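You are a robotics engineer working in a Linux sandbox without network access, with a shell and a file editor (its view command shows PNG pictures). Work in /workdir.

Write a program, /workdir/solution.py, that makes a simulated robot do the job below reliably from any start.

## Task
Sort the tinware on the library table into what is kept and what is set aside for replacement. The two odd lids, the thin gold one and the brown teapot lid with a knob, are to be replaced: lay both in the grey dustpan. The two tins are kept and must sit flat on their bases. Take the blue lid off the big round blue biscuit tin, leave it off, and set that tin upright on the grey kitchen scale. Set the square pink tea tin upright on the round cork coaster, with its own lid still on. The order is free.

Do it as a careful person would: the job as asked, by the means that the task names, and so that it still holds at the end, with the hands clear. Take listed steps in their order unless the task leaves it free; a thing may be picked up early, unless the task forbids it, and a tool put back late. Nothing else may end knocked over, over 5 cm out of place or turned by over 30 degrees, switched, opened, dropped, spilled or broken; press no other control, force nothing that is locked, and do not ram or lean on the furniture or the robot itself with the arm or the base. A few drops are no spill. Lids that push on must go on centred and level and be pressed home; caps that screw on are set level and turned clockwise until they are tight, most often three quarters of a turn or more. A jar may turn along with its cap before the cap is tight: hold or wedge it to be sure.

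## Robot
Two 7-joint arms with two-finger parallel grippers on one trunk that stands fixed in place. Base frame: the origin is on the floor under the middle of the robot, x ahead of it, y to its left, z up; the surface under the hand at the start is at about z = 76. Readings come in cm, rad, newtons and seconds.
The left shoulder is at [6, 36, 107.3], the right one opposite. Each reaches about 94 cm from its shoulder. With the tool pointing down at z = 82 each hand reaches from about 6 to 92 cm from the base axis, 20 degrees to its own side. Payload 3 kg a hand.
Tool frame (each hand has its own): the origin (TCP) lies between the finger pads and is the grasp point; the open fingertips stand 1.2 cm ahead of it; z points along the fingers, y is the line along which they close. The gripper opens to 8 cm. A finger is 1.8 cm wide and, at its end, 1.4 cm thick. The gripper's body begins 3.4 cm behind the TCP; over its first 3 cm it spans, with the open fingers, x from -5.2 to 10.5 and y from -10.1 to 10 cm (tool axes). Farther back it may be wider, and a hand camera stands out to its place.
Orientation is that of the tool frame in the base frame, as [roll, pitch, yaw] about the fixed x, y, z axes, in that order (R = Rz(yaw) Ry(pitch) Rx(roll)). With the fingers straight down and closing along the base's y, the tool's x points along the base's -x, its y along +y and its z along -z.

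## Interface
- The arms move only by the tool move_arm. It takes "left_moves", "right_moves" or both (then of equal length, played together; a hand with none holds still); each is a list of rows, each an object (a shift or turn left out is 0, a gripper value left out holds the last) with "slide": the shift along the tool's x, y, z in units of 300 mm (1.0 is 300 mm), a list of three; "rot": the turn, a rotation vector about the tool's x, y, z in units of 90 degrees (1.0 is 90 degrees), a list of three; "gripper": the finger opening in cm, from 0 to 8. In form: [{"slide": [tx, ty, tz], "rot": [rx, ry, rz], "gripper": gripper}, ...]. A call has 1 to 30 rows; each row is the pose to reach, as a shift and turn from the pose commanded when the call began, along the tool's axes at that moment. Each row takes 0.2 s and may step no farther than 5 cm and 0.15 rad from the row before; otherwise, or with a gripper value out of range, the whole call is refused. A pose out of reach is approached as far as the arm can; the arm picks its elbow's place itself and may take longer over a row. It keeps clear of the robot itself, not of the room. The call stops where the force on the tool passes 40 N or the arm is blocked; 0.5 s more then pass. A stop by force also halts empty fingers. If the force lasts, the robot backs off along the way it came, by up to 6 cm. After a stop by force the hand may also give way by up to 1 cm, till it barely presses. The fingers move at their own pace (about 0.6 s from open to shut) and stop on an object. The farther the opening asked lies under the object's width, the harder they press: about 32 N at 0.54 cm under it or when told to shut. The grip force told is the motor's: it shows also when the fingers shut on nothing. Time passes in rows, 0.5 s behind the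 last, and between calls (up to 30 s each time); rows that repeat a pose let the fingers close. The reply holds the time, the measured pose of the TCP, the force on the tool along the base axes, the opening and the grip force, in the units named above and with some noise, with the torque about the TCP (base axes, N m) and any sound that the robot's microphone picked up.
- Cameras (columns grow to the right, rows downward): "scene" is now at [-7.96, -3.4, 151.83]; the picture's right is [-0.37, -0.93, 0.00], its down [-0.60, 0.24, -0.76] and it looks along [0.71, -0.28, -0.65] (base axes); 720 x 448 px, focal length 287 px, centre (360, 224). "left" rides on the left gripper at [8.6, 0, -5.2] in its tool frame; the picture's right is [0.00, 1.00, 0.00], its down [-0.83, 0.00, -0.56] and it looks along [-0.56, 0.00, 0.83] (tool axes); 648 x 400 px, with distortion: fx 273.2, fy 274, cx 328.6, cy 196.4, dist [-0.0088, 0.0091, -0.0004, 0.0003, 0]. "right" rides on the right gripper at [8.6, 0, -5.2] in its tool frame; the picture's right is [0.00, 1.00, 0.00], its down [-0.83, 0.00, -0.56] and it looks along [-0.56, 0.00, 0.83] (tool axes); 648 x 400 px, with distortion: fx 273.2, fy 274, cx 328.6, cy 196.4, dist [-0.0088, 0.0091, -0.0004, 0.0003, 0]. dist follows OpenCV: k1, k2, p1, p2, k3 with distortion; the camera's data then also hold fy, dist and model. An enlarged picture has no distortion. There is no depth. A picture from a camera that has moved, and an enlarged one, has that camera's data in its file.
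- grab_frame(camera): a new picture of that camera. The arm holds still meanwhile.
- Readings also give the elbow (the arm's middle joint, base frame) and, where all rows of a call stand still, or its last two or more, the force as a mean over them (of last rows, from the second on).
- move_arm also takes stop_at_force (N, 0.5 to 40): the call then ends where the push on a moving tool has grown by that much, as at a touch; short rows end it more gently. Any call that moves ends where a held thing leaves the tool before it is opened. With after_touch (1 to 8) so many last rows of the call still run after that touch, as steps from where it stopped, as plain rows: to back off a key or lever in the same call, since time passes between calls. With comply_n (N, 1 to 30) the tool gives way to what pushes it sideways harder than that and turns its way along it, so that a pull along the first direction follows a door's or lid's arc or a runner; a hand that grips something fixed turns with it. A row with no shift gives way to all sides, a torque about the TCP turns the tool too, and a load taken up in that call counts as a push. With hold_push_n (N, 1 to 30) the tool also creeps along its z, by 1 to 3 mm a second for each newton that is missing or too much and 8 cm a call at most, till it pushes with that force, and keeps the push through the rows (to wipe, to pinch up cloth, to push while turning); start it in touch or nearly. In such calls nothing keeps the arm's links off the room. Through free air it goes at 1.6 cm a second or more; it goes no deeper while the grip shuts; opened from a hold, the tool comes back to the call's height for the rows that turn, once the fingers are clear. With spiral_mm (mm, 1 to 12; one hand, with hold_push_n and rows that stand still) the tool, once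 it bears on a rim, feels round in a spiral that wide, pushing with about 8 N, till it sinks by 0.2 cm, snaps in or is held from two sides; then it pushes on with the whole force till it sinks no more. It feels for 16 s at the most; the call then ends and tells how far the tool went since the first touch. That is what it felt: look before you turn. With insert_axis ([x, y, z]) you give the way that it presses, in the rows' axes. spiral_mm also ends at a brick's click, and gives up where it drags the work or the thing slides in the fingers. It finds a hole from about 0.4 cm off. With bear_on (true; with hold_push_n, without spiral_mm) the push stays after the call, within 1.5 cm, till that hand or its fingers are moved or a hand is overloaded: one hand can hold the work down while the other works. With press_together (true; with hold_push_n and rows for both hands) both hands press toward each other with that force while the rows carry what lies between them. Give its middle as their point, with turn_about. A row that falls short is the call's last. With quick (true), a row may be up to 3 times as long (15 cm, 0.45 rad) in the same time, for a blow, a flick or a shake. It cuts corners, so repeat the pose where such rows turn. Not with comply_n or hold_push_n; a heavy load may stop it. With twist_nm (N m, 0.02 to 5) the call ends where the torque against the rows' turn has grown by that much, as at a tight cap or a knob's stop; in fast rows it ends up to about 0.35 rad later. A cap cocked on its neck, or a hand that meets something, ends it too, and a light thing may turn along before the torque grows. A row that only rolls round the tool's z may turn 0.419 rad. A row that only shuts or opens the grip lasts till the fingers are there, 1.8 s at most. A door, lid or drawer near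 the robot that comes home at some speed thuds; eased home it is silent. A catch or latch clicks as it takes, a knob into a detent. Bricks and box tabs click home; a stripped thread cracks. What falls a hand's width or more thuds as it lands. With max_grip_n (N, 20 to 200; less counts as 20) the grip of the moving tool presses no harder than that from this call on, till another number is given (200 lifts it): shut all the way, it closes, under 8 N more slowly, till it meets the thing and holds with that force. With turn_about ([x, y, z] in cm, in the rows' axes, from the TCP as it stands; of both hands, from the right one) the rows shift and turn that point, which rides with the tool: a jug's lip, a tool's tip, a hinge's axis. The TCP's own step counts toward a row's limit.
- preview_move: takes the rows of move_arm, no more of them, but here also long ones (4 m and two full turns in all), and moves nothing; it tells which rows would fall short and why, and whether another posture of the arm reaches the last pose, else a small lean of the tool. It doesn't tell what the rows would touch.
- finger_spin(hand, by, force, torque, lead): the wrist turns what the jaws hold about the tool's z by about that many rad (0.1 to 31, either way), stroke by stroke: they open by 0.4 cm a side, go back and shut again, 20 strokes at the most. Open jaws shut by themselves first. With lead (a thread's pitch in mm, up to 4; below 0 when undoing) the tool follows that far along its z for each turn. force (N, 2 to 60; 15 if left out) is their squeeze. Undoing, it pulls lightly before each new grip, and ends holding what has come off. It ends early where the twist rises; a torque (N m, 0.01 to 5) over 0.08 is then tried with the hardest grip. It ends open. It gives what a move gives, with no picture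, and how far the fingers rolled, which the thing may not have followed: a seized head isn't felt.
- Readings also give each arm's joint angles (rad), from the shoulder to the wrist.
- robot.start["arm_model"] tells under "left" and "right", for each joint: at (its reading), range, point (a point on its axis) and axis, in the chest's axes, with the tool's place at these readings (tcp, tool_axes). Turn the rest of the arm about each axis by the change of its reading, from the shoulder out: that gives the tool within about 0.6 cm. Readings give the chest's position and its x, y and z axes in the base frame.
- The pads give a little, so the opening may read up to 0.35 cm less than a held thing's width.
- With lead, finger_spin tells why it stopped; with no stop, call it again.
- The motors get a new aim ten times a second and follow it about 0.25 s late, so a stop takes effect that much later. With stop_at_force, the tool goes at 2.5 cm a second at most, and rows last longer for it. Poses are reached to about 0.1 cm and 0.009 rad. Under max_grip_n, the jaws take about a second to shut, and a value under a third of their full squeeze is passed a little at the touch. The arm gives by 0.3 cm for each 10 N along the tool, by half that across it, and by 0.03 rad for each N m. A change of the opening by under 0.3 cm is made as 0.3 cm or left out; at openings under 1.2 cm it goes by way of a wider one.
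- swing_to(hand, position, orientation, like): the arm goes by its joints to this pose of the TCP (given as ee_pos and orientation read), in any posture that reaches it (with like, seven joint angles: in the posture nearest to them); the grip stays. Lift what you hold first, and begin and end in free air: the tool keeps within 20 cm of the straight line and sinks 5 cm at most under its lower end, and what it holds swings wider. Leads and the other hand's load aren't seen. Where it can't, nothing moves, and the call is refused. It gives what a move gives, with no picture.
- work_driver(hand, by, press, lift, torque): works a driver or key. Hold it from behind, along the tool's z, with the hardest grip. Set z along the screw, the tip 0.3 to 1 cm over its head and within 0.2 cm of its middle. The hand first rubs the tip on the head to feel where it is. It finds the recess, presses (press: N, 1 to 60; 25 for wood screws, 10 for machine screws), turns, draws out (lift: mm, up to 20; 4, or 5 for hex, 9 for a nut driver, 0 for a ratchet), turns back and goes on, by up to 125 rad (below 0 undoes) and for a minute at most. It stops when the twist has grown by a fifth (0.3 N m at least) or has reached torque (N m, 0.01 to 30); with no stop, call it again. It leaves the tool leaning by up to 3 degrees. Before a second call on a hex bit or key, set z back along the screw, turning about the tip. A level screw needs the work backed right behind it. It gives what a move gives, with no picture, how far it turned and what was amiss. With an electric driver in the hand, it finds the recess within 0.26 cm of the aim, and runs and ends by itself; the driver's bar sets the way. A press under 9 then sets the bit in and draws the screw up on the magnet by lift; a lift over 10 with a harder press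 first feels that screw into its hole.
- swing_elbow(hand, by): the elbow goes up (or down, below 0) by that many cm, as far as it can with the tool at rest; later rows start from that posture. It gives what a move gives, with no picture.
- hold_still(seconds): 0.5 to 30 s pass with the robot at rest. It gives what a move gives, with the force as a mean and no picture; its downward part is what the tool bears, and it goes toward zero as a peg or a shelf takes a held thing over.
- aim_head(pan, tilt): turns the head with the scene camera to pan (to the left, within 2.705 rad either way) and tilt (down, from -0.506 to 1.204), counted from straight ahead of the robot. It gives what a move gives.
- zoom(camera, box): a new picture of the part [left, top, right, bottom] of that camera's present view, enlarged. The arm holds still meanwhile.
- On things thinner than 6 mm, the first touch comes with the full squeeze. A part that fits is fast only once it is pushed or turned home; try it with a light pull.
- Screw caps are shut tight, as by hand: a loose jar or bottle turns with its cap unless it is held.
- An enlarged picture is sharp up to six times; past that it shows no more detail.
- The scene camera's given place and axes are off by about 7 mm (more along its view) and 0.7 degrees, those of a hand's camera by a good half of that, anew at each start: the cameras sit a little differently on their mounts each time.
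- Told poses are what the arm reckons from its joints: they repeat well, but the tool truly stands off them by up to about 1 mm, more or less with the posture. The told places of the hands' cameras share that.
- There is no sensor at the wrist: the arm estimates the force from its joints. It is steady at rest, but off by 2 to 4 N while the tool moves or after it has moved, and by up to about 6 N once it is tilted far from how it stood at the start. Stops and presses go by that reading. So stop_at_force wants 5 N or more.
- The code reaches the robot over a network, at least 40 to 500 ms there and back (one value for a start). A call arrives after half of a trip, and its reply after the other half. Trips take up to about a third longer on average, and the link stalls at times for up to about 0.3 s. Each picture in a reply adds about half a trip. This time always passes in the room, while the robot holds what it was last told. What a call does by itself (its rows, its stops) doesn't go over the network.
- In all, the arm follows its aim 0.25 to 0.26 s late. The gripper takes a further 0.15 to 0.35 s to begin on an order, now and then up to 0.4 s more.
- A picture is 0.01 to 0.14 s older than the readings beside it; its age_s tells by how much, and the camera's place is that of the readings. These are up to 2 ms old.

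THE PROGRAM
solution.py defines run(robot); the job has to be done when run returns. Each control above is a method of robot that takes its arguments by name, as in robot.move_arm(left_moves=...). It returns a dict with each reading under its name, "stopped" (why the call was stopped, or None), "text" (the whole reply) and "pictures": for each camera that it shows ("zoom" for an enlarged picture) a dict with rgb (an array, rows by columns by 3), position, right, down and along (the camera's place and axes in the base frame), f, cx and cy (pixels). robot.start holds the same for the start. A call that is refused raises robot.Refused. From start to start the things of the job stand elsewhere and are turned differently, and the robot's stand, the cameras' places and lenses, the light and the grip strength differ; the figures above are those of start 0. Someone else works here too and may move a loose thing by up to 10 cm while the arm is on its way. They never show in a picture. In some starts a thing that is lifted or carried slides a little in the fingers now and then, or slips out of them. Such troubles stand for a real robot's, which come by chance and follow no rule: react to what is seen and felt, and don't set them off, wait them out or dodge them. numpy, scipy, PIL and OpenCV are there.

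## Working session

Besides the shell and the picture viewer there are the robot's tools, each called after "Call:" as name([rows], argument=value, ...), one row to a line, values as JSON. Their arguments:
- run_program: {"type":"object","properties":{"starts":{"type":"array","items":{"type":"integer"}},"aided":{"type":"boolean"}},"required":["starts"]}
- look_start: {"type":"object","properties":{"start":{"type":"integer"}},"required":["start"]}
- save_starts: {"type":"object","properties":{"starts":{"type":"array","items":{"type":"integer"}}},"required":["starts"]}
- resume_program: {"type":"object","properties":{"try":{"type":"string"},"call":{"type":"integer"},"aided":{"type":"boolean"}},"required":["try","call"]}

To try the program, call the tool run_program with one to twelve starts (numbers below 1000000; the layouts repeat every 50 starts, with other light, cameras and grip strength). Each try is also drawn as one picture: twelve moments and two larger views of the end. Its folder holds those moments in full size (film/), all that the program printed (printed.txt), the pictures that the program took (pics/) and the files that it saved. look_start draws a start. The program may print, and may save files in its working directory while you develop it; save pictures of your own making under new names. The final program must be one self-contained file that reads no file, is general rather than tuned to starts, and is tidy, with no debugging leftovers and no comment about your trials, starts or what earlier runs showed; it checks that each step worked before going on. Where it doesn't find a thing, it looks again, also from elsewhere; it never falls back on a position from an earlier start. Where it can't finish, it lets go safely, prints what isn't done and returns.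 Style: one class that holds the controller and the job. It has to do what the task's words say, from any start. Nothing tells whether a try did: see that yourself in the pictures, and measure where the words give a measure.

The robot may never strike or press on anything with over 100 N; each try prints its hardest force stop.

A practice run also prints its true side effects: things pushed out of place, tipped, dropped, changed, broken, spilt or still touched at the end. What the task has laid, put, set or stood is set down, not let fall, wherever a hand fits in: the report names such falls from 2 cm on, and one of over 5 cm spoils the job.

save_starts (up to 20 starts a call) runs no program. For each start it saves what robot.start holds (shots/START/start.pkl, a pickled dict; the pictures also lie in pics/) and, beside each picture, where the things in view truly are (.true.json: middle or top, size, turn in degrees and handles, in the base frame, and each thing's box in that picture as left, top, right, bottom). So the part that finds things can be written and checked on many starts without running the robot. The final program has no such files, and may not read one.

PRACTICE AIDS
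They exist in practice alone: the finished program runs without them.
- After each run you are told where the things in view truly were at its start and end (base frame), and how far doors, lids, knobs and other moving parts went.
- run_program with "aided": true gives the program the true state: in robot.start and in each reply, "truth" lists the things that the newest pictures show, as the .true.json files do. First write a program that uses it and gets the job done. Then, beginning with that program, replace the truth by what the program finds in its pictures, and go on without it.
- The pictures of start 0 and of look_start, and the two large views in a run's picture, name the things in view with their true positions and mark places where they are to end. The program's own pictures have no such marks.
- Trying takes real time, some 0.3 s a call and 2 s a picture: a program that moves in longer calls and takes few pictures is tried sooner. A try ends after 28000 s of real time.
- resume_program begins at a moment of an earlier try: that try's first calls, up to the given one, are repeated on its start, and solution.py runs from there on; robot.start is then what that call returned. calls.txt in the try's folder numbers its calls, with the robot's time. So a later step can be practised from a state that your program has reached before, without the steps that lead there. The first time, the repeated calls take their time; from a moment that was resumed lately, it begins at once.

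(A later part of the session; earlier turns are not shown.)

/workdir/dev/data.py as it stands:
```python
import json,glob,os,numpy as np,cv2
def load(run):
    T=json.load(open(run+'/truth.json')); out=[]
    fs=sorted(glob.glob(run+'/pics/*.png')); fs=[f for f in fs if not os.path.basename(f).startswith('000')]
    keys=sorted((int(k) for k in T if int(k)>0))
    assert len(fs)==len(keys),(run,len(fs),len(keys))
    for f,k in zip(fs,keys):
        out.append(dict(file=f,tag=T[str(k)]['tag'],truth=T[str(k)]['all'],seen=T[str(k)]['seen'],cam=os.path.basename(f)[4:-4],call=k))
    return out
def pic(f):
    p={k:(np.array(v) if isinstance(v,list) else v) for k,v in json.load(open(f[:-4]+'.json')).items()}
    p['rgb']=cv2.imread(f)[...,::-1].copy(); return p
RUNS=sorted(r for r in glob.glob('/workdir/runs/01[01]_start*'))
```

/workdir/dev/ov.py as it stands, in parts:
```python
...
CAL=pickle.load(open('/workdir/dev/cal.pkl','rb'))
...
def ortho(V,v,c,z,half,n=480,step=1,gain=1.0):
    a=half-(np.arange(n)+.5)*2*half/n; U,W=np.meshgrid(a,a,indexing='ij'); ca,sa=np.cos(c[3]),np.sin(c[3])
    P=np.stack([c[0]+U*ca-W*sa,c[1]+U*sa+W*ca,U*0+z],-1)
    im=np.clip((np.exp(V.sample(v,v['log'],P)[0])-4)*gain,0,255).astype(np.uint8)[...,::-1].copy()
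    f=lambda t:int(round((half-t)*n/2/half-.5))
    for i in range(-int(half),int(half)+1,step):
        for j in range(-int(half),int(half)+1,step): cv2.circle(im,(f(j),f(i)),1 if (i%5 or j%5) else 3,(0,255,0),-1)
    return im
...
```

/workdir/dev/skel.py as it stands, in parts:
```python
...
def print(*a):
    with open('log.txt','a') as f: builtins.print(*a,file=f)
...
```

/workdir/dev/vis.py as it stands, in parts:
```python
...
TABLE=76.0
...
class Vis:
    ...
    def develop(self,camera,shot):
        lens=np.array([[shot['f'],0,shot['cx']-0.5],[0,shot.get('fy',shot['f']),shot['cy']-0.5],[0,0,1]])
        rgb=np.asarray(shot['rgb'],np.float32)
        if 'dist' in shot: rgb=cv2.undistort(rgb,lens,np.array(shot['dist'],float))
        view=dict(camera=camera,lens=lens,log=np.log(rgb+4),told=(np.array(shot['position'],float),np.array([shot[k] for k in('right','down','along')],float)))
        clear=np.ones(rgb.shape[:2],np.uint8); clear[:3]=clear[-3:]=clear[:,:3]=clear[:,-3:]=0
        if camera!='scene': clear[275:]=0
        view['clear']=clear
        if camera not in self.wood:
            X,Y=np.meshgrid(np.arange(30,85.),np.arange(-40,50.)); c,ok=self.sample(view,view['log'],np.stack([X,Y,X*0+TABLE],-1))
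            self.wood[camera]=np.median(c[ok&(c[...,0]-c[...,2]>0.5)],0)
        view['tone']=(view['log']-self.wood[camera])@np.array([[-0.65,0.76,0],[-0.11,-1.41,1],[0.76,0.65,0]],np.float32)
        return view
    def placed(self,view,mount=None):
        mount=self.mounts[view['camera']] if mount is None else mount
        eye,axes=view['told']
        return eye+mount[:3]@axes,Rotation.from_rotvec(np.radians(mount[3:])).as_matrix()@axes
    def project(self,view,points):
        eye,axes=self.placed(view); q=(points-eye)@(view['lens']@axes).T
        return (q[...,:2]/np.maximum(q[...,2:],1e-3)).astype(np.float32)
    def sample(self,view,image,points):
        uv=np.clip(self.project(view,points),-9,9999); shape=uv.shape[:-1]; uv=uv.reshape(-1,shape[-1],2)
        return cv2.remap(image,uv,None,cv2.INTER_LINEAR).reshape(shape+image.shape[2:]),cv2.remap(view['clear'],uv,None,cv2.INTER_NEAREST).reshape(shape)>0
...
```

View /workdir/dev/m1.png

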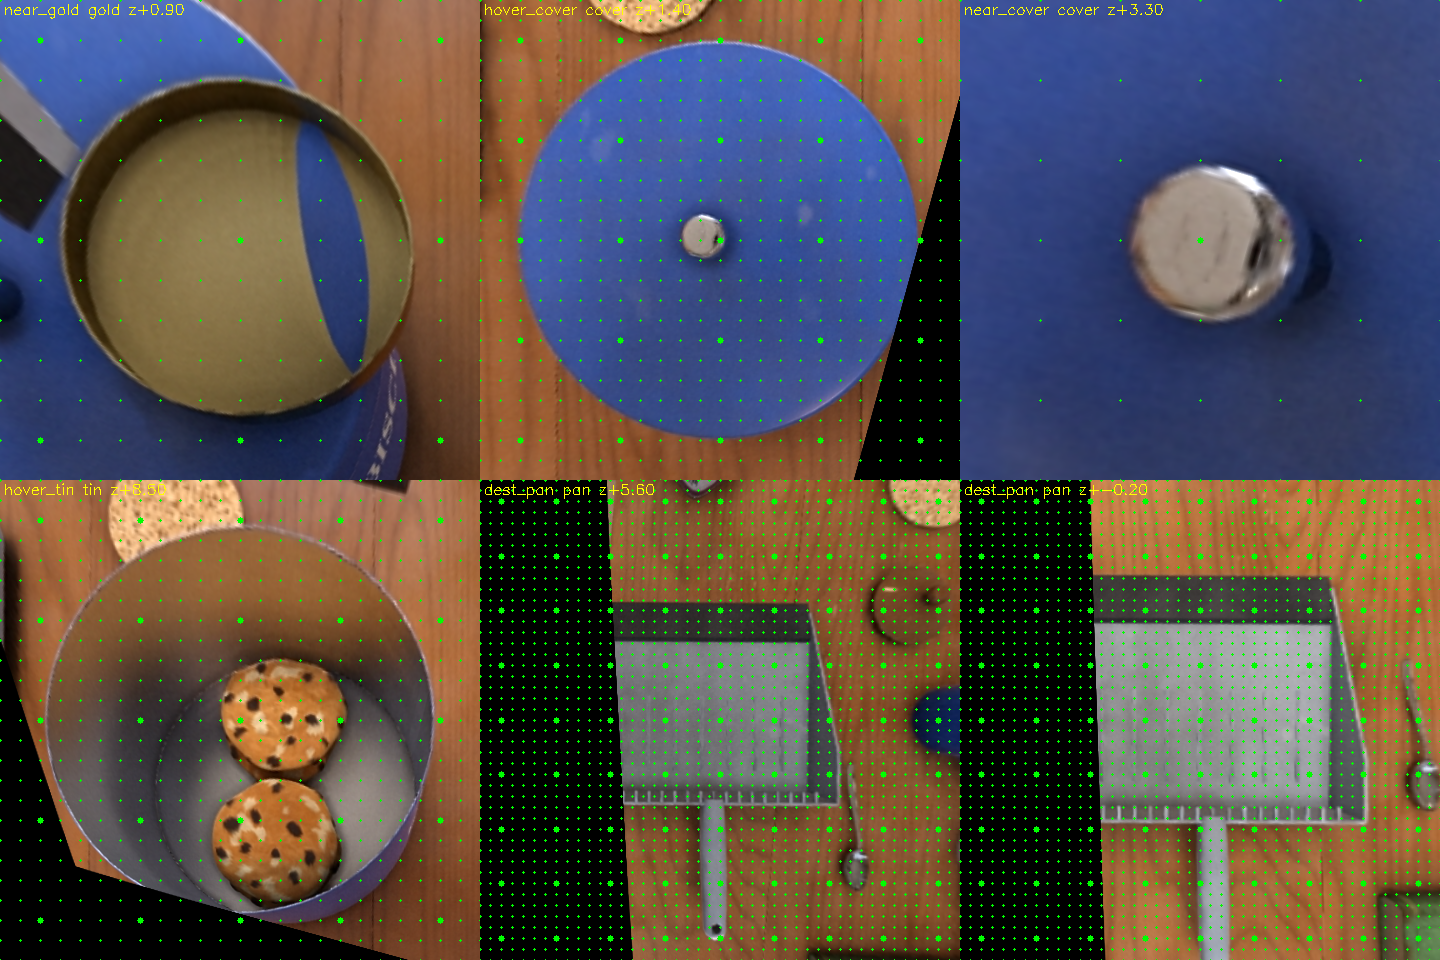

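```bash
cd /workdir && cat >> dev/vis.py <<'E'

COLOURS={
 'wood':((-0.4,-0.09,-3),(0.42,0.09,0.4)),
 'brown':((-0.3,-0.08,-1.3),(0.4,0.1,0.0)),
 'gold':((-0.1,-0.5,-1),(0.55,-0.13,1.5)),
 'blue':((0.95,-0.1,-2),(1.8,0.4,1)),
 'pink':((0.1,0.25,-1.5),(0.9,0.9,1.5)),
 'cork':((0.08,-0.14,0.2),(0.45,-0.01,1.2)),
 'grey':((0.58,-0.08,-0.05),(0.9,0.09,0.9)),
 'black':((0.45,-0.12,-3),(1.1,0.15,-0.05))}
SHAPES={
 'scale':[(10.9,8.45,1.8,-1.8,0,1.75,'grey'),(1.2,3.0,0.1,-10.3,0,1.8,None),(0.9,0.9,0.9,-10.3,-5.5,1.9,None)],
 'pan':[(2.2,11.7,0.1,10.9,0,0.25,'black'),(7.7,11.7,0.1,1.0,0,0.3,'grey'),(6.2,1.15,1.1,-13.8,0,5.8,'grey')],
 'tin':[(9.68,9.68,9.68,0,0,8.5,None),(9.6,9.6,9.6,0,0,0,'blue')],
 'cover':[(10,10,10,0,0,1.35,'blue'),(1,1,1,0,0,3.0,None)],
 'tea':[(3.75,3.75,1.5,0,0,11.55,'pink'),(3.6,3.6,1.4,0,0,0,None)],
 'gold':[(4.35,4.35,4.35,0,0,0.85,'gold')],
 'pot':[(4.3,4.3,4.3,0,0,0.9,'brown')],
 'coaster':[(5,5,5,0,0,0.55,'cork')]}
PERIOD={'scale':2*np.pi,'pan':2*np.pi,'tea':np.pi/2}
def way(a): return np.stack([np.cos(a),np.sin(a)],-1)
class Vis(Vis):
    def __init__(self):
        super().__init__(); self.at={}; self.rng=np.random.default_rng(0)
    @staticmethod
    def loop(a,b,r,u,v,z,colour):
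        ang=np.arange(0.5,128)*np.pi/64; n=way(ang); p=np.sign(n)*[a-r,b-r]+r*n; p=np.vstack([p,p[:1]])
        s=np.r_[0,np.cumsum(np.linalg.norm(np.diff(p,axis=0),axis=1))]; t=np.linspace(0,s[-1],4*int(1.7*s[-1]**0.5),endpoint=False)+0.3
        on=lambda t:np.c_[np.interp(t,s,p[:,0],period=s[-1]),np.interp(t,s,p[:,1],period=s[-1]),0*t]
        return on(t),np.cross(on(t+0.05)-on(t-0.05),[0,0,10]),np.array([u,v,z])
    @staticmethod
    def turn(poses):
        return (Rotation.from_rotvec(poses[...,[4,5,5]]*[1,1,0])*Rotation.from_rotvec(poses[...,3:4]*[0,0,1])).as_matrix()
    def local(self,name,xy):
        p=self.at[name]; d=xy-p[:2]; return d@way(p[3]),d@way(p[3]+np.pi/2)
    def rest(self,name,xy):
        z=np.full(xy.shape[:-1],TABLE)
        for base,a,b,top in {'gold':[('pan',12,11,0.35),('cover',9,9,1.75)],'pot':[('pan',12,11,0.35)],'cover':[('tin',4,4,7.15)],'tin':[('scale',8,8,1.8)],'tea':[('coaster',4,4,0.6)]}.get(name,()):
            if base in self.at:
                u,v=self.local(base,xy); z=np.where((np.abs(u)<a)&(np.abs(v)<b),self.at[base][2]+top,z)
        return z
    def solid(self,name,grow=0):
        p=self.at[name]; pts=[]
        for s in SHAPES[name]:
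            q,n,c=self.loop(*s); pts.append(q+grow*n+c+[0,0,grow])
        pts=np.vstack(pts); return p[:3]+np.vstack([pts,pts*[1,1,0]])@self.turn(p).T
    def blank(self,view,image,points,value=0):
        eye,axes=self.placed(view); points=points[(points-eye)@axes[2]>1]
        if len(points)>2: cv2.fillConvexPoly(image,cv2.convexHull(self.project(view,points).astype(np.int32)),value)
    def masked(self,name,view):
        clear=view['clear'].copy()
        for k in {'coaster':('tea','tin'),'pot':('tea','tin'),'scale':('tin','tea'),'cover':('gold','tea'),'tin':('tea',),'pan':('gold','pot','tea')}.get(name,()):
            if k in self.at: self.blank(view,clear,self.solid(k,0.2))
        soft=cv2.GaussianBlur(view['tone'],(0,0),1.0)
        return dict(view,clear=clear,**{s[6]:cv2.inRange(soft,*COLOURS[s[6]])/np.float32(255) for s in SHAPES[name] if s[6]})
    def match(self,name,views,poses,gap,parts=False):
        R=self.turn(poses); sums=np.zeros((4,len(poses))); total=0
        for shape in SHAPES[name]:
            q,n,c=self.loop(*shape); total+=len(q)
            P=poses[:,None,:3]+(q+c)@R.transpose(0,2,1); N=n@R.transpose(0,2,1); M=poses[:,None,:3]+(R@c)[:,None]
            for view in views:
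                eye=self.placed(view)[0]; face=((eye-P)*N).sum(-1)>1.5 if shape[5]==0 else True
                g=np.hypot(gap,0.7*np.linalg.norm(eye-P[0,0])/view['lens'][0,0])
                (a,oka),(b,okb)=(self.sample(view,view['tone'],P+k*g*N) for k in(-1,1))
                ok=oka&okb&face; step=np.linalg.norm(a-b,axis=-1)
                sums[0]+=(ok*np.maximum(step-0.05,0)/(step+0.2)).sum(1); sums[1]+=ok.sum(1)
                for k in(0.5,0.88) if shape[6] else ():
                    w,ok=self.sample(view,view[shape[6]],(M+k*(P-M))[:,::2]); ok=ok&(face[:,::2] if shape[5]==0 else True)
                    sums[2]+=(w*ok).sum(1); sums[3]+=ok.sum(1)
        edge=sums[0]/np.maximum(sums[1],0.3*total); colour=(sums[2]+1.5)/(sums[3]+3)
        return (edge,colour,sums[1]/total) if parts else edge*np.minimum(colour/0.7,1)
    def scan(self,name,views,middle,span):
        step=1.6 if name in('pan','scale') else 1.0 if name in('tin','cover') else 0.7
        a=np.arange(-span,span+step/2,step); xy=np.stack(np.meshgrid(a,a),-1).reshape(-1,2)+middle
        xy=xy[(xy[:,0]>20)&(xy[:,0]<102)&(np.abs(xy[:,1])<62)]
        poses=np.c_[xy,self.rest(name,xy),np.zeros((len(xy),3))]
        if name in PERIOD:
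            top=SHAPES[name][name=='pan']; ring=np.c_[0.4*top[0]*way(np.arange(8)*np.pi/4),np.full(8,top[5])]
            share=sum(np.prod(self.sample(v,v[top[6]],poses[:,None,:3]+ring),0).mean(1) for v in views)
            poses=poses[np.argsort(-share)[:500]][np.sort(-share)[:500]<-0.3]
            yaws=np.arange(0,PERIOD[name],np.pi/18); poses=(poses[:,None]+np.outer(yaws,np.eye(6)[3])).reshape(-1,6)
        if not len(poses): return []
        score=np.concatenate([self.match(name,views,poses[k:k+3000],0.6*step) for k in range(0,len(poses),3000)])
        best=[]
        for _ in range(3):
            p=poses[score.argmax()]; best.append(self.polish(name,views,p,step,False))
            score[(np.linalg.norm(poses[:,:2]-p[:2],axis=1)<2.5)&(np.cos(poses[:,3]-p[3])>0)]=-1
        return max(best,key=lambda b:b[0])
    def polish(self,name,views,pose,step,free):
        size=SHAPES[name][0][1]; scale=np.array([1,1,free,(name in PERIOD)/size,free/size,free/size]); start=pose
        while step>0.03:
            poses=pose+step*0.6*scale*self.rng.standard_normal((150,6))
            score=self.match(name,views,poses,0.6*step)
            pose=poses[np.argsort(-score)[:12]].mean(0); step*=0.8
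        return self.match(name,views,pose[None],0.2)[0],pose
E
cat > dev/t_head.py <<'E'
import sys,time; sys.path.insert(0,'/workdir/dev')
from ov import *
np.set_printoptions(suppress=True,linewidth=200,precision=2)
def tp(T,k):
    p=np.r_[pose(T,k),0,0]
    if k=='scale': p[2]=76; p[3]+=np.pi/2
    if k=='pan': p[2]=76
    return p
if __name__=='__main__':
  for run in RUNS[int(sys.argv[1]):int(sys.argv[2])]:
    D=load(run); Z=[d for d in D if d['tag']=='zoom']
    for pair in (Z[:2],Z[-2:]):
        V=Vis(); V.mounts,V.wood=CAL[run]; views=[V.develop('scene',pic(d['file'])) for d in pair]; T=pair[1]['truth']; t=time.time(); out=[]
        for k in ('tea','tin','cover','gold','pot','coaster','pan','scale'):
            vs=[V.masked(k,v) for v in views]; r=V.scan(k,vs,np.array([60,0]),62)
            if not len(r): out.append(k+' NONE'); continue
            s,p=r; e=p-tp(T,k); per=PERIOD.get(k,1); ey=(e[3]+per/2)%per-per/2 if k in PERIOD else 0
            out.append('%s %.2f %.1f%s'%(k,s,np.linalg.norm(e[:2]),'/%.0f'%np.degrees(ey) if k in PERIOD else '')+('!!' if np.linalg.norm(e[:2])>1 or abs(ey)>.1 else ''))
            if s>0.25: V.at[k]=p
        print(run[-7:],' | '.join(out),'%.0fs'%(time.time()-t))
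E
export OMP_NUM_THREADS=1 OPENBLAS_NUM_THREADS=1; (python3 dev/t_head.py 0 7 > dev/o1.txt 2>&1 &  python3 dev/t_head.py 7 14 > dev/o2.txt 2>&1; wait); cat dev/o1.txt dev/o2.txt
```

```text
_start0 tea 0.74 0.1/-0 | tin 0.65 0.2 | cover 0.76 0.2 | gold 0.83 0.3 | pot 0.52 37.5!! | coaster 0.80 0.1 | pan 0.58 0.4/-1 | scale 0.75 0.2/-0 4s
_start0 tea 0.73 0.6/0 | tin 0.59 2.0!! | cover 0.78 0.3 | gold 0.21 73.2!! | pot 0.52 65.4!! | coaster 0.31 43.6!! | pan 0.41 0.9/-1 | scale 0.39 6.1/87!! 4s
_start1 tea 0.64 0.1/1 | tin 0.62 0.2 | cover 0.74 0.2 | gold 0.77 0.3 | pot 0.49 36.8!! | coaster 0.79 0.0 | pan 0.55 0.4/-1 | scale 0.70 0.1/-0 4s
_start1 tea 0.63 0.7/-2 | tin 0.55 2.3!! | cover 0.76 0.2 | gold 0.72 0.3 | pot 0.73 0.2 | coaster 0.68 0.1 | pan 0.45 1.9/0!! | scale 0.46 9.0/-177!! 4s
_start2 tea 0.67 0.0/0 | tin 0.63 0.1 | cover 0.74 0.2 | gold 0.77 0.4 | pot 0.53 45.3!! | coaster 0.77 0.2 | pan 0.61 0.7/-1 | scale 0.66 0.4/-1 4s
_start2 tea 0.64 0.6/-1 | tin 0.55 2.2!! | cover 0.75 0.2 | gold 0.74 0.0 | pot 0.69 0.1 | coaster 0.52 0.3 | pan 0.55 0.7/-0 | scale 0.39 45.6/-106!! 4s
_start4 tea 0.66 0.0/-0 | tin 0.63 0.3 | cover 0.74 0.1 | gold 0.79 0.4 | pot 0.47 36.3!! | coaster 0.79 0.1 | pan 0.55 0.6/0 | scale 0.67 0.1/-0 4s
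_start4 tea 0.64 0.7/-0 | tin 0.56 2.3!! | cover 0.76 0.1 | gold 0.74 0.3 | pot 0.69 0.2 | coaster 0.71 0.1 | pan 0.56 0.6/0 | scale 0.33 58.3/-180!! 4s
_start5 tea 0.74 0.1/-0 | tin 0.63 0.2 | cover 0.76 0.1 | gold 0.81 0.4 | pot 0.53 34.9!! | coaster 0.80 0.2 | pan 0.49 0.1/1 | scale 0.70 0.4/-0 4s
_start5 tea 0.66 0.5/1 | tin 0.56 1.8!! | cover 0.77 0.2 | gold 0.79 0.0 | pot 0.73 0.1 | coaster 0.64 0.4 | pan 0.50 0.1/1 | scale 0.60 57.1/-3!! 4s
_start6 tea 0.65 0.1/-0 | tin 0.61 0.3 | cover 0.73 0.2 | gold 0.74 0.1 | pot 0.56 61.8!! | coaster 0.76 0.0 | pan 0.51 0.4/1 | scale 0.62 0.1/-0 4s
_start6 tea 0.63 0.3/-1 | tin 0.51 2.1!! | cover 0.75 0.2 | gold 0.72 0.1 | pot 0.71 0.2 | coaster 0.68 0.1 | pan 0.51 0.4/1 | scale 0.46 62.2/1!! 4s
start10 tea 0.67 0.1/-2 | tin 0.65 0.1 | cover 0.74 0.2 | gold 0.76 0.2 | pot 0.48 38.7!! | coaster 0.77 0.1 | pan 0.59 0.6/-0 | scale 0.65 0.2/-0 4s
start10 tea 0.61 0.6/-1 | tin 0.56 2.2!! | cover 0.76 0.3 | gold 0.71 0.2 | pot 0.71 0.2 | coaster 0.68 0.2 | pan 0.56 0.6/-0 | scale 0.47 62.4/-0!! 4s
start11 tea 0.69 0.1/0 | tin 0.65 0.1 | cover 0.75 0.1 | gold 0.74 0.3 | pot 0.51 37.6!! | coaster 0.78 0.2 | pan 0.59 0.3/-1 | scale 0.67 0.3/-0 4s
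start11 tea 0.62 0.5/-1 | tin 0.57 2.0!! | cover 0.76 0.2 | gold 0.76 0.2 | pot 0.74 0.1 | coaster 0.76 0.2 | pan 0.59 0.3/-1 | scale 0.49 58.4/4!! 4s
start13 tea 0.68 0.1/-2 | tin 0.64 0.3 | cover 0.75 0.2 | gold 0.78 0.3 | pot 0.52 34.8!! | coaster 0.76 0.1 | pan 0.56 0.2/-1 | scale 0.67 0.2/-0 4s
start13 tea 0.64 0.9/-0 | tin 0.52 2.1!! | cover 0.76 0.3 | gold 0.40 4.7!! | pot 0.52 46.6!! | coaster 0.73 0.2 | pan 0.30 59.1/106!! | scale 0.40 35.7/-50!! 4s
start14 tea 0.69 0.1/-1 | tin 0.67 0.1 | cover 0.76 0.2 | gold 0.78 0.4 | pot 0.47 32.8!! | coaster 0.77 0.2 | pan 0.57 0.7/-1 | scale 0.69 0.3/-0 4s
start14 tea 0.68 0.4/-1 | tin 0.60 2.0!! | cover 0.77 0.2 | gold 0.75 0.2 | pot 0.68 0.2 | coaster 0.69 0.3 | pan 0.32 6.1/16!! | scale 0.43 8.8/-175!! 4s
start15 tea 0.65 0.1/1 | tin 0.62 0.3 | cover 0.74 0.1 | gold 0.77 0.3 | pot 0.59 33.2!! | coaster 0.78 0.1 | pan 0.56 0.3/-0 | scale 0.66 0.2/-0 4s
start15 tea 0.61 0.8/-4 | tin 0.52 2.9!! | cover 0.75 0.3 | gold 0.74 0.2 | pot 0.72 0.1 | coaster 0.66 0.1 | pan 0.56 0.3/-0 | scale 0.41 63.4/2!! 4s
_start7 tea 0.67 0.0/0 | tin 0.64 0.1 | cover 0.74 0.2 | gold 0.75 0.3 | pot 0.53 37.8!! | coaster 0.76 0.1 | pan 0.55 0.7/-1 | scale 0.66 0.3/-0 4s
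_start7 tea 0.64 0.6/-1 | tin 0.53 2.5!! | cover 0.70 0.3 | gold 0.63 0.4 | pot 0.67 37.8!! | coaster 0.36 33.8!! | pan 0.30 53.1/-113!! | scale 0.44 37.3/-21!! 4s
_start8 tea 0.66 0.1/0 | tin 0.65 0.3 | cover 0.74 0.1 | gold 0.77 0.4 | pot 0.47 33.9!! | coaster 0.77 0.1 | pan 0.56 0.5/-0 | scale 0.67 0.1/0 4s
_start8 tea 0.62 0.7/-1 | tin 0.51 2.3!! | cover 0.76 0.1 | gold 0.73 0.1 | pot 0.71 0.4 | coaster 0.74 0.1 | pan 0.56 0.5/0 | scale 0.34 35.7/-51!! 4s
_start9 tea 0.71 0.1/0 | tin 0.62 0.3 | cover 0.76 0.2 | gold 0.78 0.3 | pot 0.47 37.7!! | coaster 0.77 0.0 | pan 0.60 0.4/-0 | scale 0.70 0.1/-0 4s
_start9 tea 0.63 0.7/-1 | tin 0.54 2.1!! | cover 0.77 0.2 | gold 0.80 0.1 | pot 0.72 0.2 | coaster 0.74 0.0 | pan 0.59 0.4/-0 | scale 0.41 63.1/-0!! 4s
```

```bash
cd /workdir && cat > dev/t_pot.py <<'E'
from t_head import *
ims=[]
for run in RUNS[::2]:
    D=load(run); pair=[d for d in D if d['tag']=='zoom'][:2]
    V=Vis(); V.mounts,V.wood=CAL[run]; views=[V.develop('scene',pic(d['file'])) for d in pair]; T=pair[1]['truth']
    vs=[V.masked('pot',v) for v in views]; s,p=V.scan('pot',vs,np.array([60,0]),62); t=tp(T,'pot')
    print(p[:2],np.ravel(V.match('pot',vs,p[None],0.2,True)),t[:2],*[np.ravel(V.match('pot',vs,t[None],g,True)) for g in(0.2,0.42,0.7)])
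    ims.append(np.vstack([ortho(V,views[1],np.r_[q[:3],0],76.9,8,210,100,1.3) for q in(t,p)]))
cv2.imwrite('/workdir/dev/m1.png',np.hstack(ims))
E
cd dev && python3 t_pot.py
```

```text
[ 85.01 -36.96] [0.52 0.84 2.  ] [ 56.7 -12.4] [0.51 0.98 2.  ] [0.41 0.98 2.  ] [0.37 0.98 2.  ]
[ 24.29 -11.92] [0.52 0.85 0.75] [ 68.9 -19.7] [0.42 0.97 2.  ] [0.47 0.97 2.  ] [0.42 0.97 2.  ]
[ 84.97 -37.14] [0.53 0.73 1.62] [ 60.7 -12. ] [0.37 0.98 2.  ] [0.37 0.98 2.  ] [0.34 0.98 2.  ]
[ 85.36 -42.57] [0.48 0.78 1.59] [ 55.5 -17.9] [0.45 0.96 2.  ] [0.46 0.96 2.  ] [0.39 0.96 2.  ]
[ 90.52 -37.33] [0.52 0.75 1.44] [ 67.3 -11.4] [0.43 0.86 2.  ] [0.43 0.86 2.  ] [0.39 0.86 2.  ]
[22.08 -0.36] [0.59 0.78 0.38] [54.9 -5.5] [0.47 0.96 2.  ] [0.45 0.96 2.  ] [0.39 0.96 2.  ]
[ 91.12 -37.14] [0.47 0.82 2.  ] [ 68.1 -12.3] [0.44 0.97 2.  ] [0.4  0.97 2.  ] [0.35 0.97 2.  ]
```

View /workdir/dev/m1.png

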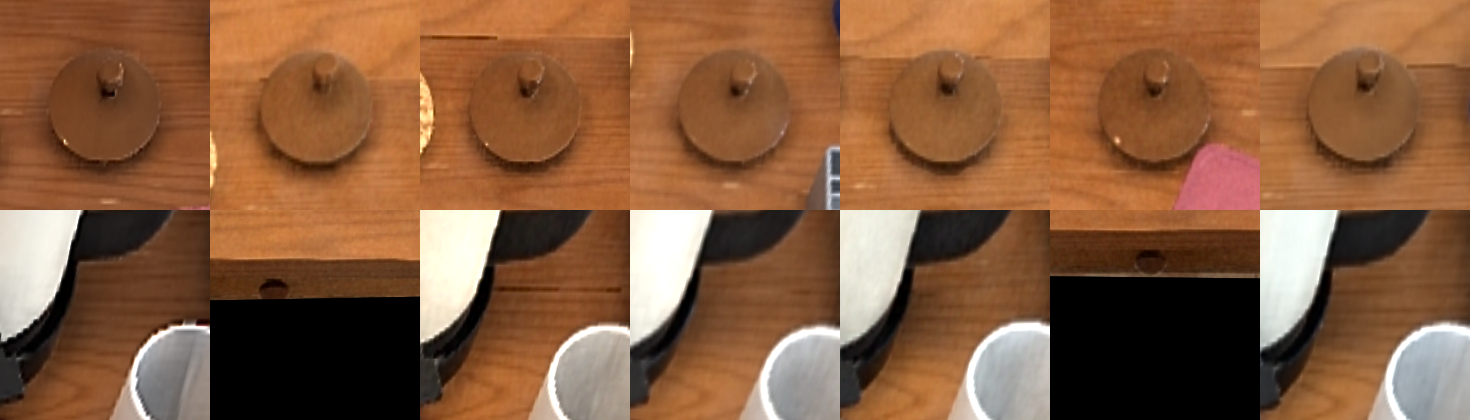

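```bash
cd /workdir/dev && python3 - <<'E'
s=open('vis.py').read()
s=s.replace("""                (a,oka),(b,okb)=(self.sample(view,view['tone'],P+k*g*N) for k in(-1,1))
                ok=oka&okb&face; step=np.linalg.norm(a-b,axis=-1)
                sums[0]+=(ok*np.maximum(step-0.05,0)/(step+0.2)).sum(1); sums[1]+=ok.sum(1)
""","""                t,ok=self.sample(view,view['tone'],P+g*np.array([N,-N,T,-T])); ok=ok.all(0)&face
                across,along=np.linalg.norm(t[::2]-t[1::2],axis=-1)
                sums[0]+=(ok*(across-along)/(across+along+KK)).sum(1); sums[1]+=ok.sum(1)
""").replace("M=poses[:,None,:3]+(R@c)[:,None]","M=poses[:,None,:3]+(R@c)[:,None]; T=np.cross(R[:,None,:,2],N)").replace("def way(a)","KK=0.12\ndef way(a)").replace("0.3*total","0.45*total")
open('vis.py','w').write(s)
s=open('t_head.py').read()
s=s.replace("        V=Vis(); V.mounts,V.wood=CAL[run]; views","        V=Vis() if pair[0] is Z[0] else V; V.mounts,V.wood=CAL[run]; views").replace("if s>0.25: V.at[k]=p","if s>0.25 and (pair[0] is Z[0] or k not in('scale',)): V.at[k]=p")
open('t_head.py','w').write(s)
E
export OMP_NUM_THREADS=1 OPENBLAS_NUM_THREADS=1; (python3 t_head.py 0 7 > o1.txt 2>&1 &  python3 t_head.py 7 14 > o2.txt 2>&1; wait); cat o1.txt o2.txt | sed 's/ | /|/g'
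```

```text
_start0 tea 0.49 0.1/-3|tin 0.65 0.2|cover 0.63 0.2|gold 0.65 0.2|pot 0.28 21.2!!|coaster 0.48 0.1|pan 0.55 0.3/-1|scale 0.68 0.2/-0 7s
_start0 tea 0.40 0.3/1|tin 0.52 0.3|cover 0.67 0.3|gold 0.08 101.7!!|pot 0.27 50.5!!|coaster 0.22 0.5|pan 0.29 1.4/0!!|scale 0.36 8.3/177!! 7s
_start1 tea 0.50 0.2/2|tin 0.65 0.2|cover 0.63 0.1|gold 0.69 0.2|pot 0.32 35.0!!|coaster 0.59 0.1|pan 0.54 0.5/1|scale 0.68 0.0/0 7s
_start1 tea 0.50 0.1/-2|tin 0.50 0.3|cover 0.70 0.2|gold 0.66 0.1|pot 0.63 0.1|coaster 0.30 0.1|pan 0.53 0.6/0|scale 0.38 65.6/6!! 7s
_start2 tea 0.55 0.1/-0|tin 0.61 0.1|cover 0.68 0.2|gold 0.63 0.4|pot 0.29 42.6!!|coaster 0.68 0.1|pan 0.55 0.6/-1|scale 0.69 0.3/-1 7s
_start2 tea 0.51 0.3/-0|tin 0.55 0.1|cover 0.68 0.3|gold 0.64 0.3|pot 0.61 0.2|coaster 0.36 0.3|pan 0.49 0.7/-0|scale 0.26 58.2/-1!! 7s
_start4 tea 0.63 0.1/-0|tin 0.65 0.1|cover 0.66 0.1|gold 0.68 0.3|pot 0.29 33.3!!|coaster 0.64 0.1|pan 0.51 0.5/-0|scale 0.69 0.1/-0 7s
_start4 tea 0.52 0.3/-2|tin 0.52 0.2|cover 0.72 0.1|gold 0.65 0.1|pot 0.64 0.1|coaster 0.48 0.1|pan 0.50 0.5/-0|scale 0.31 58.2/-0!! 7s
_start5 tea 0.50 0.1/1|tin 0.62 0.1|cover 0.69 0.2|gold 0.65 0.4|pot 0.28 0.9|coaster 0.56 0.2|pan 0.41 0.0/2|scale 0.68 0.4/-0 7s
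_start5 tea 0.49 0.4/-0|tin 0.54 0.5|cover 0.67 0.1|gold 0.73 0.2|pot 0.63 0.3|coaster 0.33 0.6|pan 0.42 0.1/2|scale 0.49 57.1/-2!! 7s
_start6 tea 0.53 0.2/-2|tin 0.65 0.2|cover 0.69 0.2|gold 0.62 0.2|pot 0.35 33.4!!|coaster 0.71 0.1|pan 0.50 0.3/1|scale 0.67 0.1/-0 7s
_start6 tea 0.59 0.2/-1|tin 0.55 0.3|cover 0.73 0.1|gold 0.69 0.3|pot 0.71 0.1|coaster 0.50 0.0|pan 0.46 0.3/-0|scale 0.67 5.3/180!! 7s
start10 tea 0.57 0.1/-1|tin 0.67 0.2|cover 0.65 0.3|gold 0.66 0.2|pot 0.44 0.1|coaster 0.67 0.0|pan 0.56 0.5/-0|scale 0.65 0.2/-0 7s
start10 tea 0.54 0.3/1|tin 0.56 0.2|cover 0.70 0.4|gold 0.61 0.5|pot 0.70 0.2|coaster 0.50 0.2|pan 0.54 0.5/-0|scale 0.34 8.2/178!! 7s
start11 tea 0.57 0.2/1|tin 0.69 0.1|cover 0.67 0.1|gold 0.61 0.3|pot 0.35 33.8!!|coaster 0.68 0.2|pan 0.59 0.3/-1|scale 0.70 0.3/-0 7s
start11 tea 0.53 0.3/1|tin 0.59 0.1|cover 0.71 0.2|gold 0.68 0.4|pot 0.73 0.2|coaster 0.63 0.2|pan 0.58 0.3/-1|scale 0.55 4.5/174!! 7s
start13 tea 0.56 0.1/1|tin 0.65 0.2|cover 0.68 0.1|gold 0.67 0.3|pot 0.36 0.1|coaster 0.67 0.1|pan 0.54 0.7/-0|scale 0.68 0.2/-0 7s
start13 tea 0.48 0.3/-1|tin 0.56 0.1|cover 0.71 0.2|gold 0.16 5.2!!|pot 0.22 42.8!!|coaster 0.55 0.2|pan 0.25 0.3/-0|scale 0.22 17.2/-93!! 7s
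start14 tea 0.55 0.2/-1|tin 0.66 0.1|cover 0.69 0.2|gold 0.68 0.3|pot 0.29 34.4!!|coaster 0.57 0.2|pan 0.50 0.1/1|scale 0.67 0.3/-1 7s
start14 tea 0.55 0.3/-1|tin 0.53 0.3|cover 0.69 0.2|gold 0.61 0.6|pot 0.60 0.4|coaster 0.37 0.2|pan 0.45 0.5/-1|scale 0.69 4.4/179!! 7s
start15 tea 0.56 0.1/2|tin 0.60 0.2|cover 0.64 0.2|gold 0.67 0.3|pot 0.29 14.0!!|coaster 0.64 0.1|pan 0.49 0.5/1|scale 0.66 0.2/-0 7s
start15 tea 0.46 0.2/-1|tin 0.52 0.3|cover 0.69 0.2|gold 0.66 0.1|pot 0.65 0.1|coaster 0.44 0.2|pan 0.51 0.7/1|scale 0.36 63.4/2!! 7s
_start7 tea 0.53 0.1/0|tin 0.65 0.2|cover 0.67 0.3|gold 0.64 0.3|pot 0.34 50.0!!|coaster 0.64 0.1|pan 0.50 0.6/-0|scale 0.68 0.2/-1 7s
_start7 tea 0.51 0.2/-1|tin 0.53 0.3|cover 0.60 0.3|gold 0.51 0.6|pot 0.34 43.4!!|coaster 0.14 0.7|pan 0.19 23.2/153!!|scale 0.16 80.5/5!! 7s
_start8 tea 0.57 0.0/1|tin 0.66 0.1|cover 0.67 0.1|gold 0.71 0.4|pot 0.29 34.3!!|coaster 0.63 0.0|pan 0.49 0.5/-0|scale 0.68 0.1/0 7s
_start8 tea 0.48 0.2/-0|tin 0.52 0.4|cover 0.73 0.1|gold 0.69 0.3|pot 0.64 0.2|coaster 0.60 0.2|pan 0.50 0.5/-0|scale 0.28 58.1/-1!! 7s
_start9 tea 0.56 0.1/1|tin 0.63 0.2|cover 0.68 0.2|gold 0.66 0.2|pot 0.31 33.8!!|coaster 0.60 0.0|pan 0.55 0.4/-0|scale 0.69 0.1/-0 7s
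_start9 tea 0.54 0.2/-0|tin 0.53 0.2|cover 0.68 0.2|gold 0.70 0.1|pot 0.56 0.1|coaster 0.43 0.0|pan 0.56 0.4/-0|scale 0.38 58.2/0!! 7s
```

```bash
cd /workdir/dev && python3 - <<'E'
s=open('vis.py').read()
old=s[s.index("                g=np.hypot(gap,0.7*"):s.index("                for k in(0.5,0.88)")]
s=s.replace(old,"""                level=int(np.clip(np.log2(gap*view['lens'][0,0]/np.linalg.norm(eye-P[0,0]))*2,0,6))
                field,ok=self.sample(view,self.edges(view,level),P); ok&=face
                t=self.project(view,P+0.05*T)-self.project(view,P); u,v=t[...,0],t[...,1]
                sums[0]+=(ok*(field[...,0]*(v*v-u*u)-field[...,1]*2*u*v)/(u*u+v*v+1e-9)).sum(1); sums[1]+=ok.sum(1)
""")
s=s.replace("    def match(self","""    @staticmethod
    def edges(view,level):
        if level not in view['edges']:
            soft=cv2.GaussianBlur(view['tone'],(0,0),0.7); gx,gy=(cv2.Sobel(soft,-1,*d,scale=1/8) for d in((1,0),(0,1)))
            blur=2**(level/2); J=cv2.GaussianBlur(np.dstack([(gx*gx-gy*gy).sum(-1),2*(gx*gy).sum(-1),(gx*gx+gy*gy).sum(-1)]),(0,0),blur)*blur
            size=np.sqrt(J[...,2:])+1e-6; view['edges'][level]=J[...,:2]/(size*(size+KK))
        return view['edges'][level]
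    def match(self""").replace("view=dict(camera=camera,","view=dict(edges={},camera=camera,").replace("KK=0.12","import os\nKK=float(os.environ.get('KK',0.03))")
open('vis.py','w').write(s)
E
export OMP_NUM_THREADS=1 OPENBLAS_NUM_THREADS=1; (python3 t_head.py 0 7 > o1.txt 2>&1 &  python3 t_head.py 7 14 > o2.txt 2>&1; wait); cat o1.txt o2.txt | sed 's/ | /|/g; s/|scale.*!!//'
```

```text
_start0 tea 0.80 0.0/1|tin 0.84 0.1|cover 0.81 0.2|gold 0.86 0.1|pot 0.63 33.4!!|coaster 0.79 0.1|pan 0.73 0.3/-1|scale 0.73 0.2/-0 5s
_start0 tea 0.79 0.1/-1|tin 0.74 0.1|cover 0.86 0.3|gold 0.19 89.4!!|pot 0.44 49.9!!|coaster 0.45 30.1!!|pan 0.42 1.3/1!! 5s
_start1 tea 0.73 0.3/1|tin 0.84 0.0|cover 0.81 0.3|gold 0.87 0.1|pot 0.64 35.3!!|coaster 0.83 0.2|pan 0.73 0.1/-0|scale 0.72 0.0/-0 5s
_start1 tea 0.74 0.0/-1|tin 0.75 0.2|cover 0.85 0.3|gold 0.84 0.2|pot 0.86 0.1|coaster 0.69 0.1|pan 0.73 0.1/-0 5s
_start2 tea 0.76 0.0/-2|tin 0.82 0.1|cover 0.83 0.2|gold 0.85 0.3|pot 0.58 0.2|coaster 0.84 0.2|pan 0.71 0.4/0|scale 0.73 0.3/-1 5s
_start2 tea 0.70 0.4/-3|tin 0.80 0.2|cover 0.83 0.3|gold 0.84 0.3|pot 0.82 0.2|coaster 0.69 0.4|pan 0.64 0.4/0 5s
_start4 tea 0.79 0.1/0|tin 0.84 0.2|cover 0.81 0.1|gold 0.87 0.3|pot 0.63 34.1!!|coaster 0.84 0.0|pan 0.70 0.3/0|scale 0.71 0.2/-0 5s
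_start4 tea 0.69 0.2/-1|tin 0.76 0.2|cover 0.85 0.0|gold 0.84 0.1|pot 0.83 0.1|coaster 0.77 0.2|pan 0.70 0.3/1 5s
_start5 tea 0.78 0.1/1|tin 0.82 0.2|cover 0.82 0.2|gold 0.87 0.4|pot 0.49 0.1|coaster 0.84 0.1|pan 0.60 0.4/1|scale 0.76 0.3/-0 5s
_start5 tea 0.71 0.3/2|tin 0.76 0.3|cover 0.85 0.2|gold 0.84 0.3|pot 0.85 0.3|coaster 0.70 0.5|pan 0.60 0.4/1 5s
_start6 tea 0.74 0.1/-0|tin 0.83 0.1|cover 0.81 0.2|gold 0.83 0.1|pot 0.63 33.4!!|coaster 0.85 0.0|pan 0.69 0.1/0|scale 0.72 0.1/-0 5s
_start6 tea 0.73 0.2/-0|tin 0.79 0.2|cover 0.85 0.1|gold 0.85 0.3|pot 0.85 0.0|coaster 0.70 0.1|pan 0.68 0.1/1 5s
start10 tea 0.77 0.1/-3|tin 0.84 0.2|cover 0.82 0.2|gold 0.86 0.2|pot 0.63 0.0|coaster 0.84 0.1|pan 0.72 0.4/0|scale 0.73 0.2/-1 5s
start10 tea 0.68 0.3/1|tin 0.78 0.2|cover 0.85 0.3|gold 0.81 0.5|pot 0.85 0.3|coaster 0.74 0.2|pan 0.71 0.3/1 5s
start11 tea 0.76 0.2/-1|tin 0.84 0.2|cover 0.81 0.1|gold 0.86 0.4|pot 0.64 33.4!!|coaster 0.86 0.1|pan 0.76 0.3/-1|scale 0.75 0.3/-0 5s
start11 tea 0.66 0.4/-0|tin 0.80 0.2|cover 0.85 0.1|gold 0.86 0.3|pot 0.87 0.2|coaster 0.80 0.2|pan 0.76 0.3/-1 5s
start13 tea 0.76 0.1/1|tin 0.83 0.2|cover 0.82 0.2|gold 0.85 0.3|pot 0.61 34.0!!|coaster 0.84 0.1|pan 0.74 0.3/-1|scale 0.75 0.2/-0 4s
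start13 tea 0.69 0.1/-2|tin 0.78 0.1|cover 0.85 0.2|gold 0.26 5.2!!|pot 0.43 62.6!!|coaster 0.77 0.2|pan 0.24 18.9/132!! 5s
start14 tea 0.77 0.1/1|tin 0.84 0.1|cover 0.83 0.2|gold 0.86 0.4|pot 0.60 0.1|coaster 0.83 0.1|pan 0.68 0.2/1|scale 0.72 0.3/-1 5s
start14 tea 0.73 0.2/-1|tin 0.76 0.1|cover 0.85 0.2|gold 0.83 0.4|pot 0.79 0.3|coaster 0.69 0.3|pan 0.64 0.3/1 5s
start15 tea 0.75 0.1/2|tin 0.82 0.1|cover 0.81 0.2|gold 0.85 0.2|pot 0.57 32.8!!|coaster 0.83 0.1|pan 0.69 0.1/0|scale 0.72 0.1/-0 5s
start15 tea 0.67 0.3/4|tin 0.76 0.1|cover 0.84 0.3|gold 0.85 0.3|pot 0.83 0.1|coaster 0.63 0.2|pan 0.70 0.1/0 5s
_start7 tea 0.74 0.1/-0|tin 0.84 0.1|cover 0.82 0.3|gold 0.84 0.2|pot 0.60 34.2!!|coaster 0.84 0.1|pan 0.70 0.4/-0|scale 0.72 0.3/-1 5s
_start7 tea 0.69 0.2/1|tin 0.79 0.3|cover 0.76 0.3|gold 0.71 0.6|pot 0.69 37.9!!|coaster 0.52 19.5!!|pan 0.24 56.4/156!! 5s
_start8 tea 0.79 0.1/1|tin 0.84 0.2|cover 0.81 0.1|gold 0.86 0.3|pot 0.65 35.4!!|coaster 0.84 0.0|pan 0.71 0.3/1|scale 0.72 0.1/0 5s
_start8 tea 0.67 0.2/-3|tin 0.76 0.2|cover 0.86 0.1|gold 0.86 0.3|pot 0.85 0.1|coaster 0.77 0.3|pan 0.71 0.3/1 5s
_start9 tea 0.77 0.1/0|tin 0.83 0.1|cover 0.82 0.2|gold 0.87 0.2|pot 0.66 33.5!!|coaster 0.84 0.1|pan 0.71 0.2/1|scale 0.76 0.1/-0 5s
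_start9 tea 0.74 0.0/-1|tin 0.79 0.1|cover 0.86 0.2|gold 0.84 0.3|pot 0.84 0.2|coaster 0.73 0.2|pan 0.71 0.2/1 5s
```

```bash
cd /workdir/dev && python3 t_pot.py
```

```text
[ 56.81 -12.45] [0.61 0.98 2.  ] [ 56.7 -12.4] [0.61 0.98 2.  ] [0.59 0.98 2.  ] [0.56 0.98 2.  ]
[ 68.79 -19.82] [0.58 0.97 2.  ] [ 68.9 -19.7] [0.56 0.97 2.  ] [0.55 0.97 2.  ] [0.49 0.97 2.  ]
[ 60.59 -12.  ] [0.49 0.96 2.  ] [ 60.7 -12. ] [0.48 0.98 2.  ] [0.48 0.98 2.  ] [0.45 0.98 2.  ]
[ 55.49 -17.91] [0.63 0.98 2.  ] [ 55.5 -17.9] [0.61 0.96 2.  ] [0.6  0.96 2.  ] [0.58 0.96 2.  ]
[ 67.26 -11.34] [0.54 0.87 2.  ] [ 67.3 -11.4] [0.53 0.86 2.  ] [0.53 0.86 2.  ] [0.48 0.86 2.  ]
[54.84 -5.39] [0.53 0.97 2.  ] [54.9 -5.5] [0.53 0.96 2.  ] [0.49 0.96 2.  ] [0.42 0.96 2.  ]
[ 68.1  -12.29] [0.57 0.97 2.  ] [ 68.1 -12.3] [0.56 0.97 2.  ] [0.55 0.97 2.  ] [0.52 0.97 2.  ]
```

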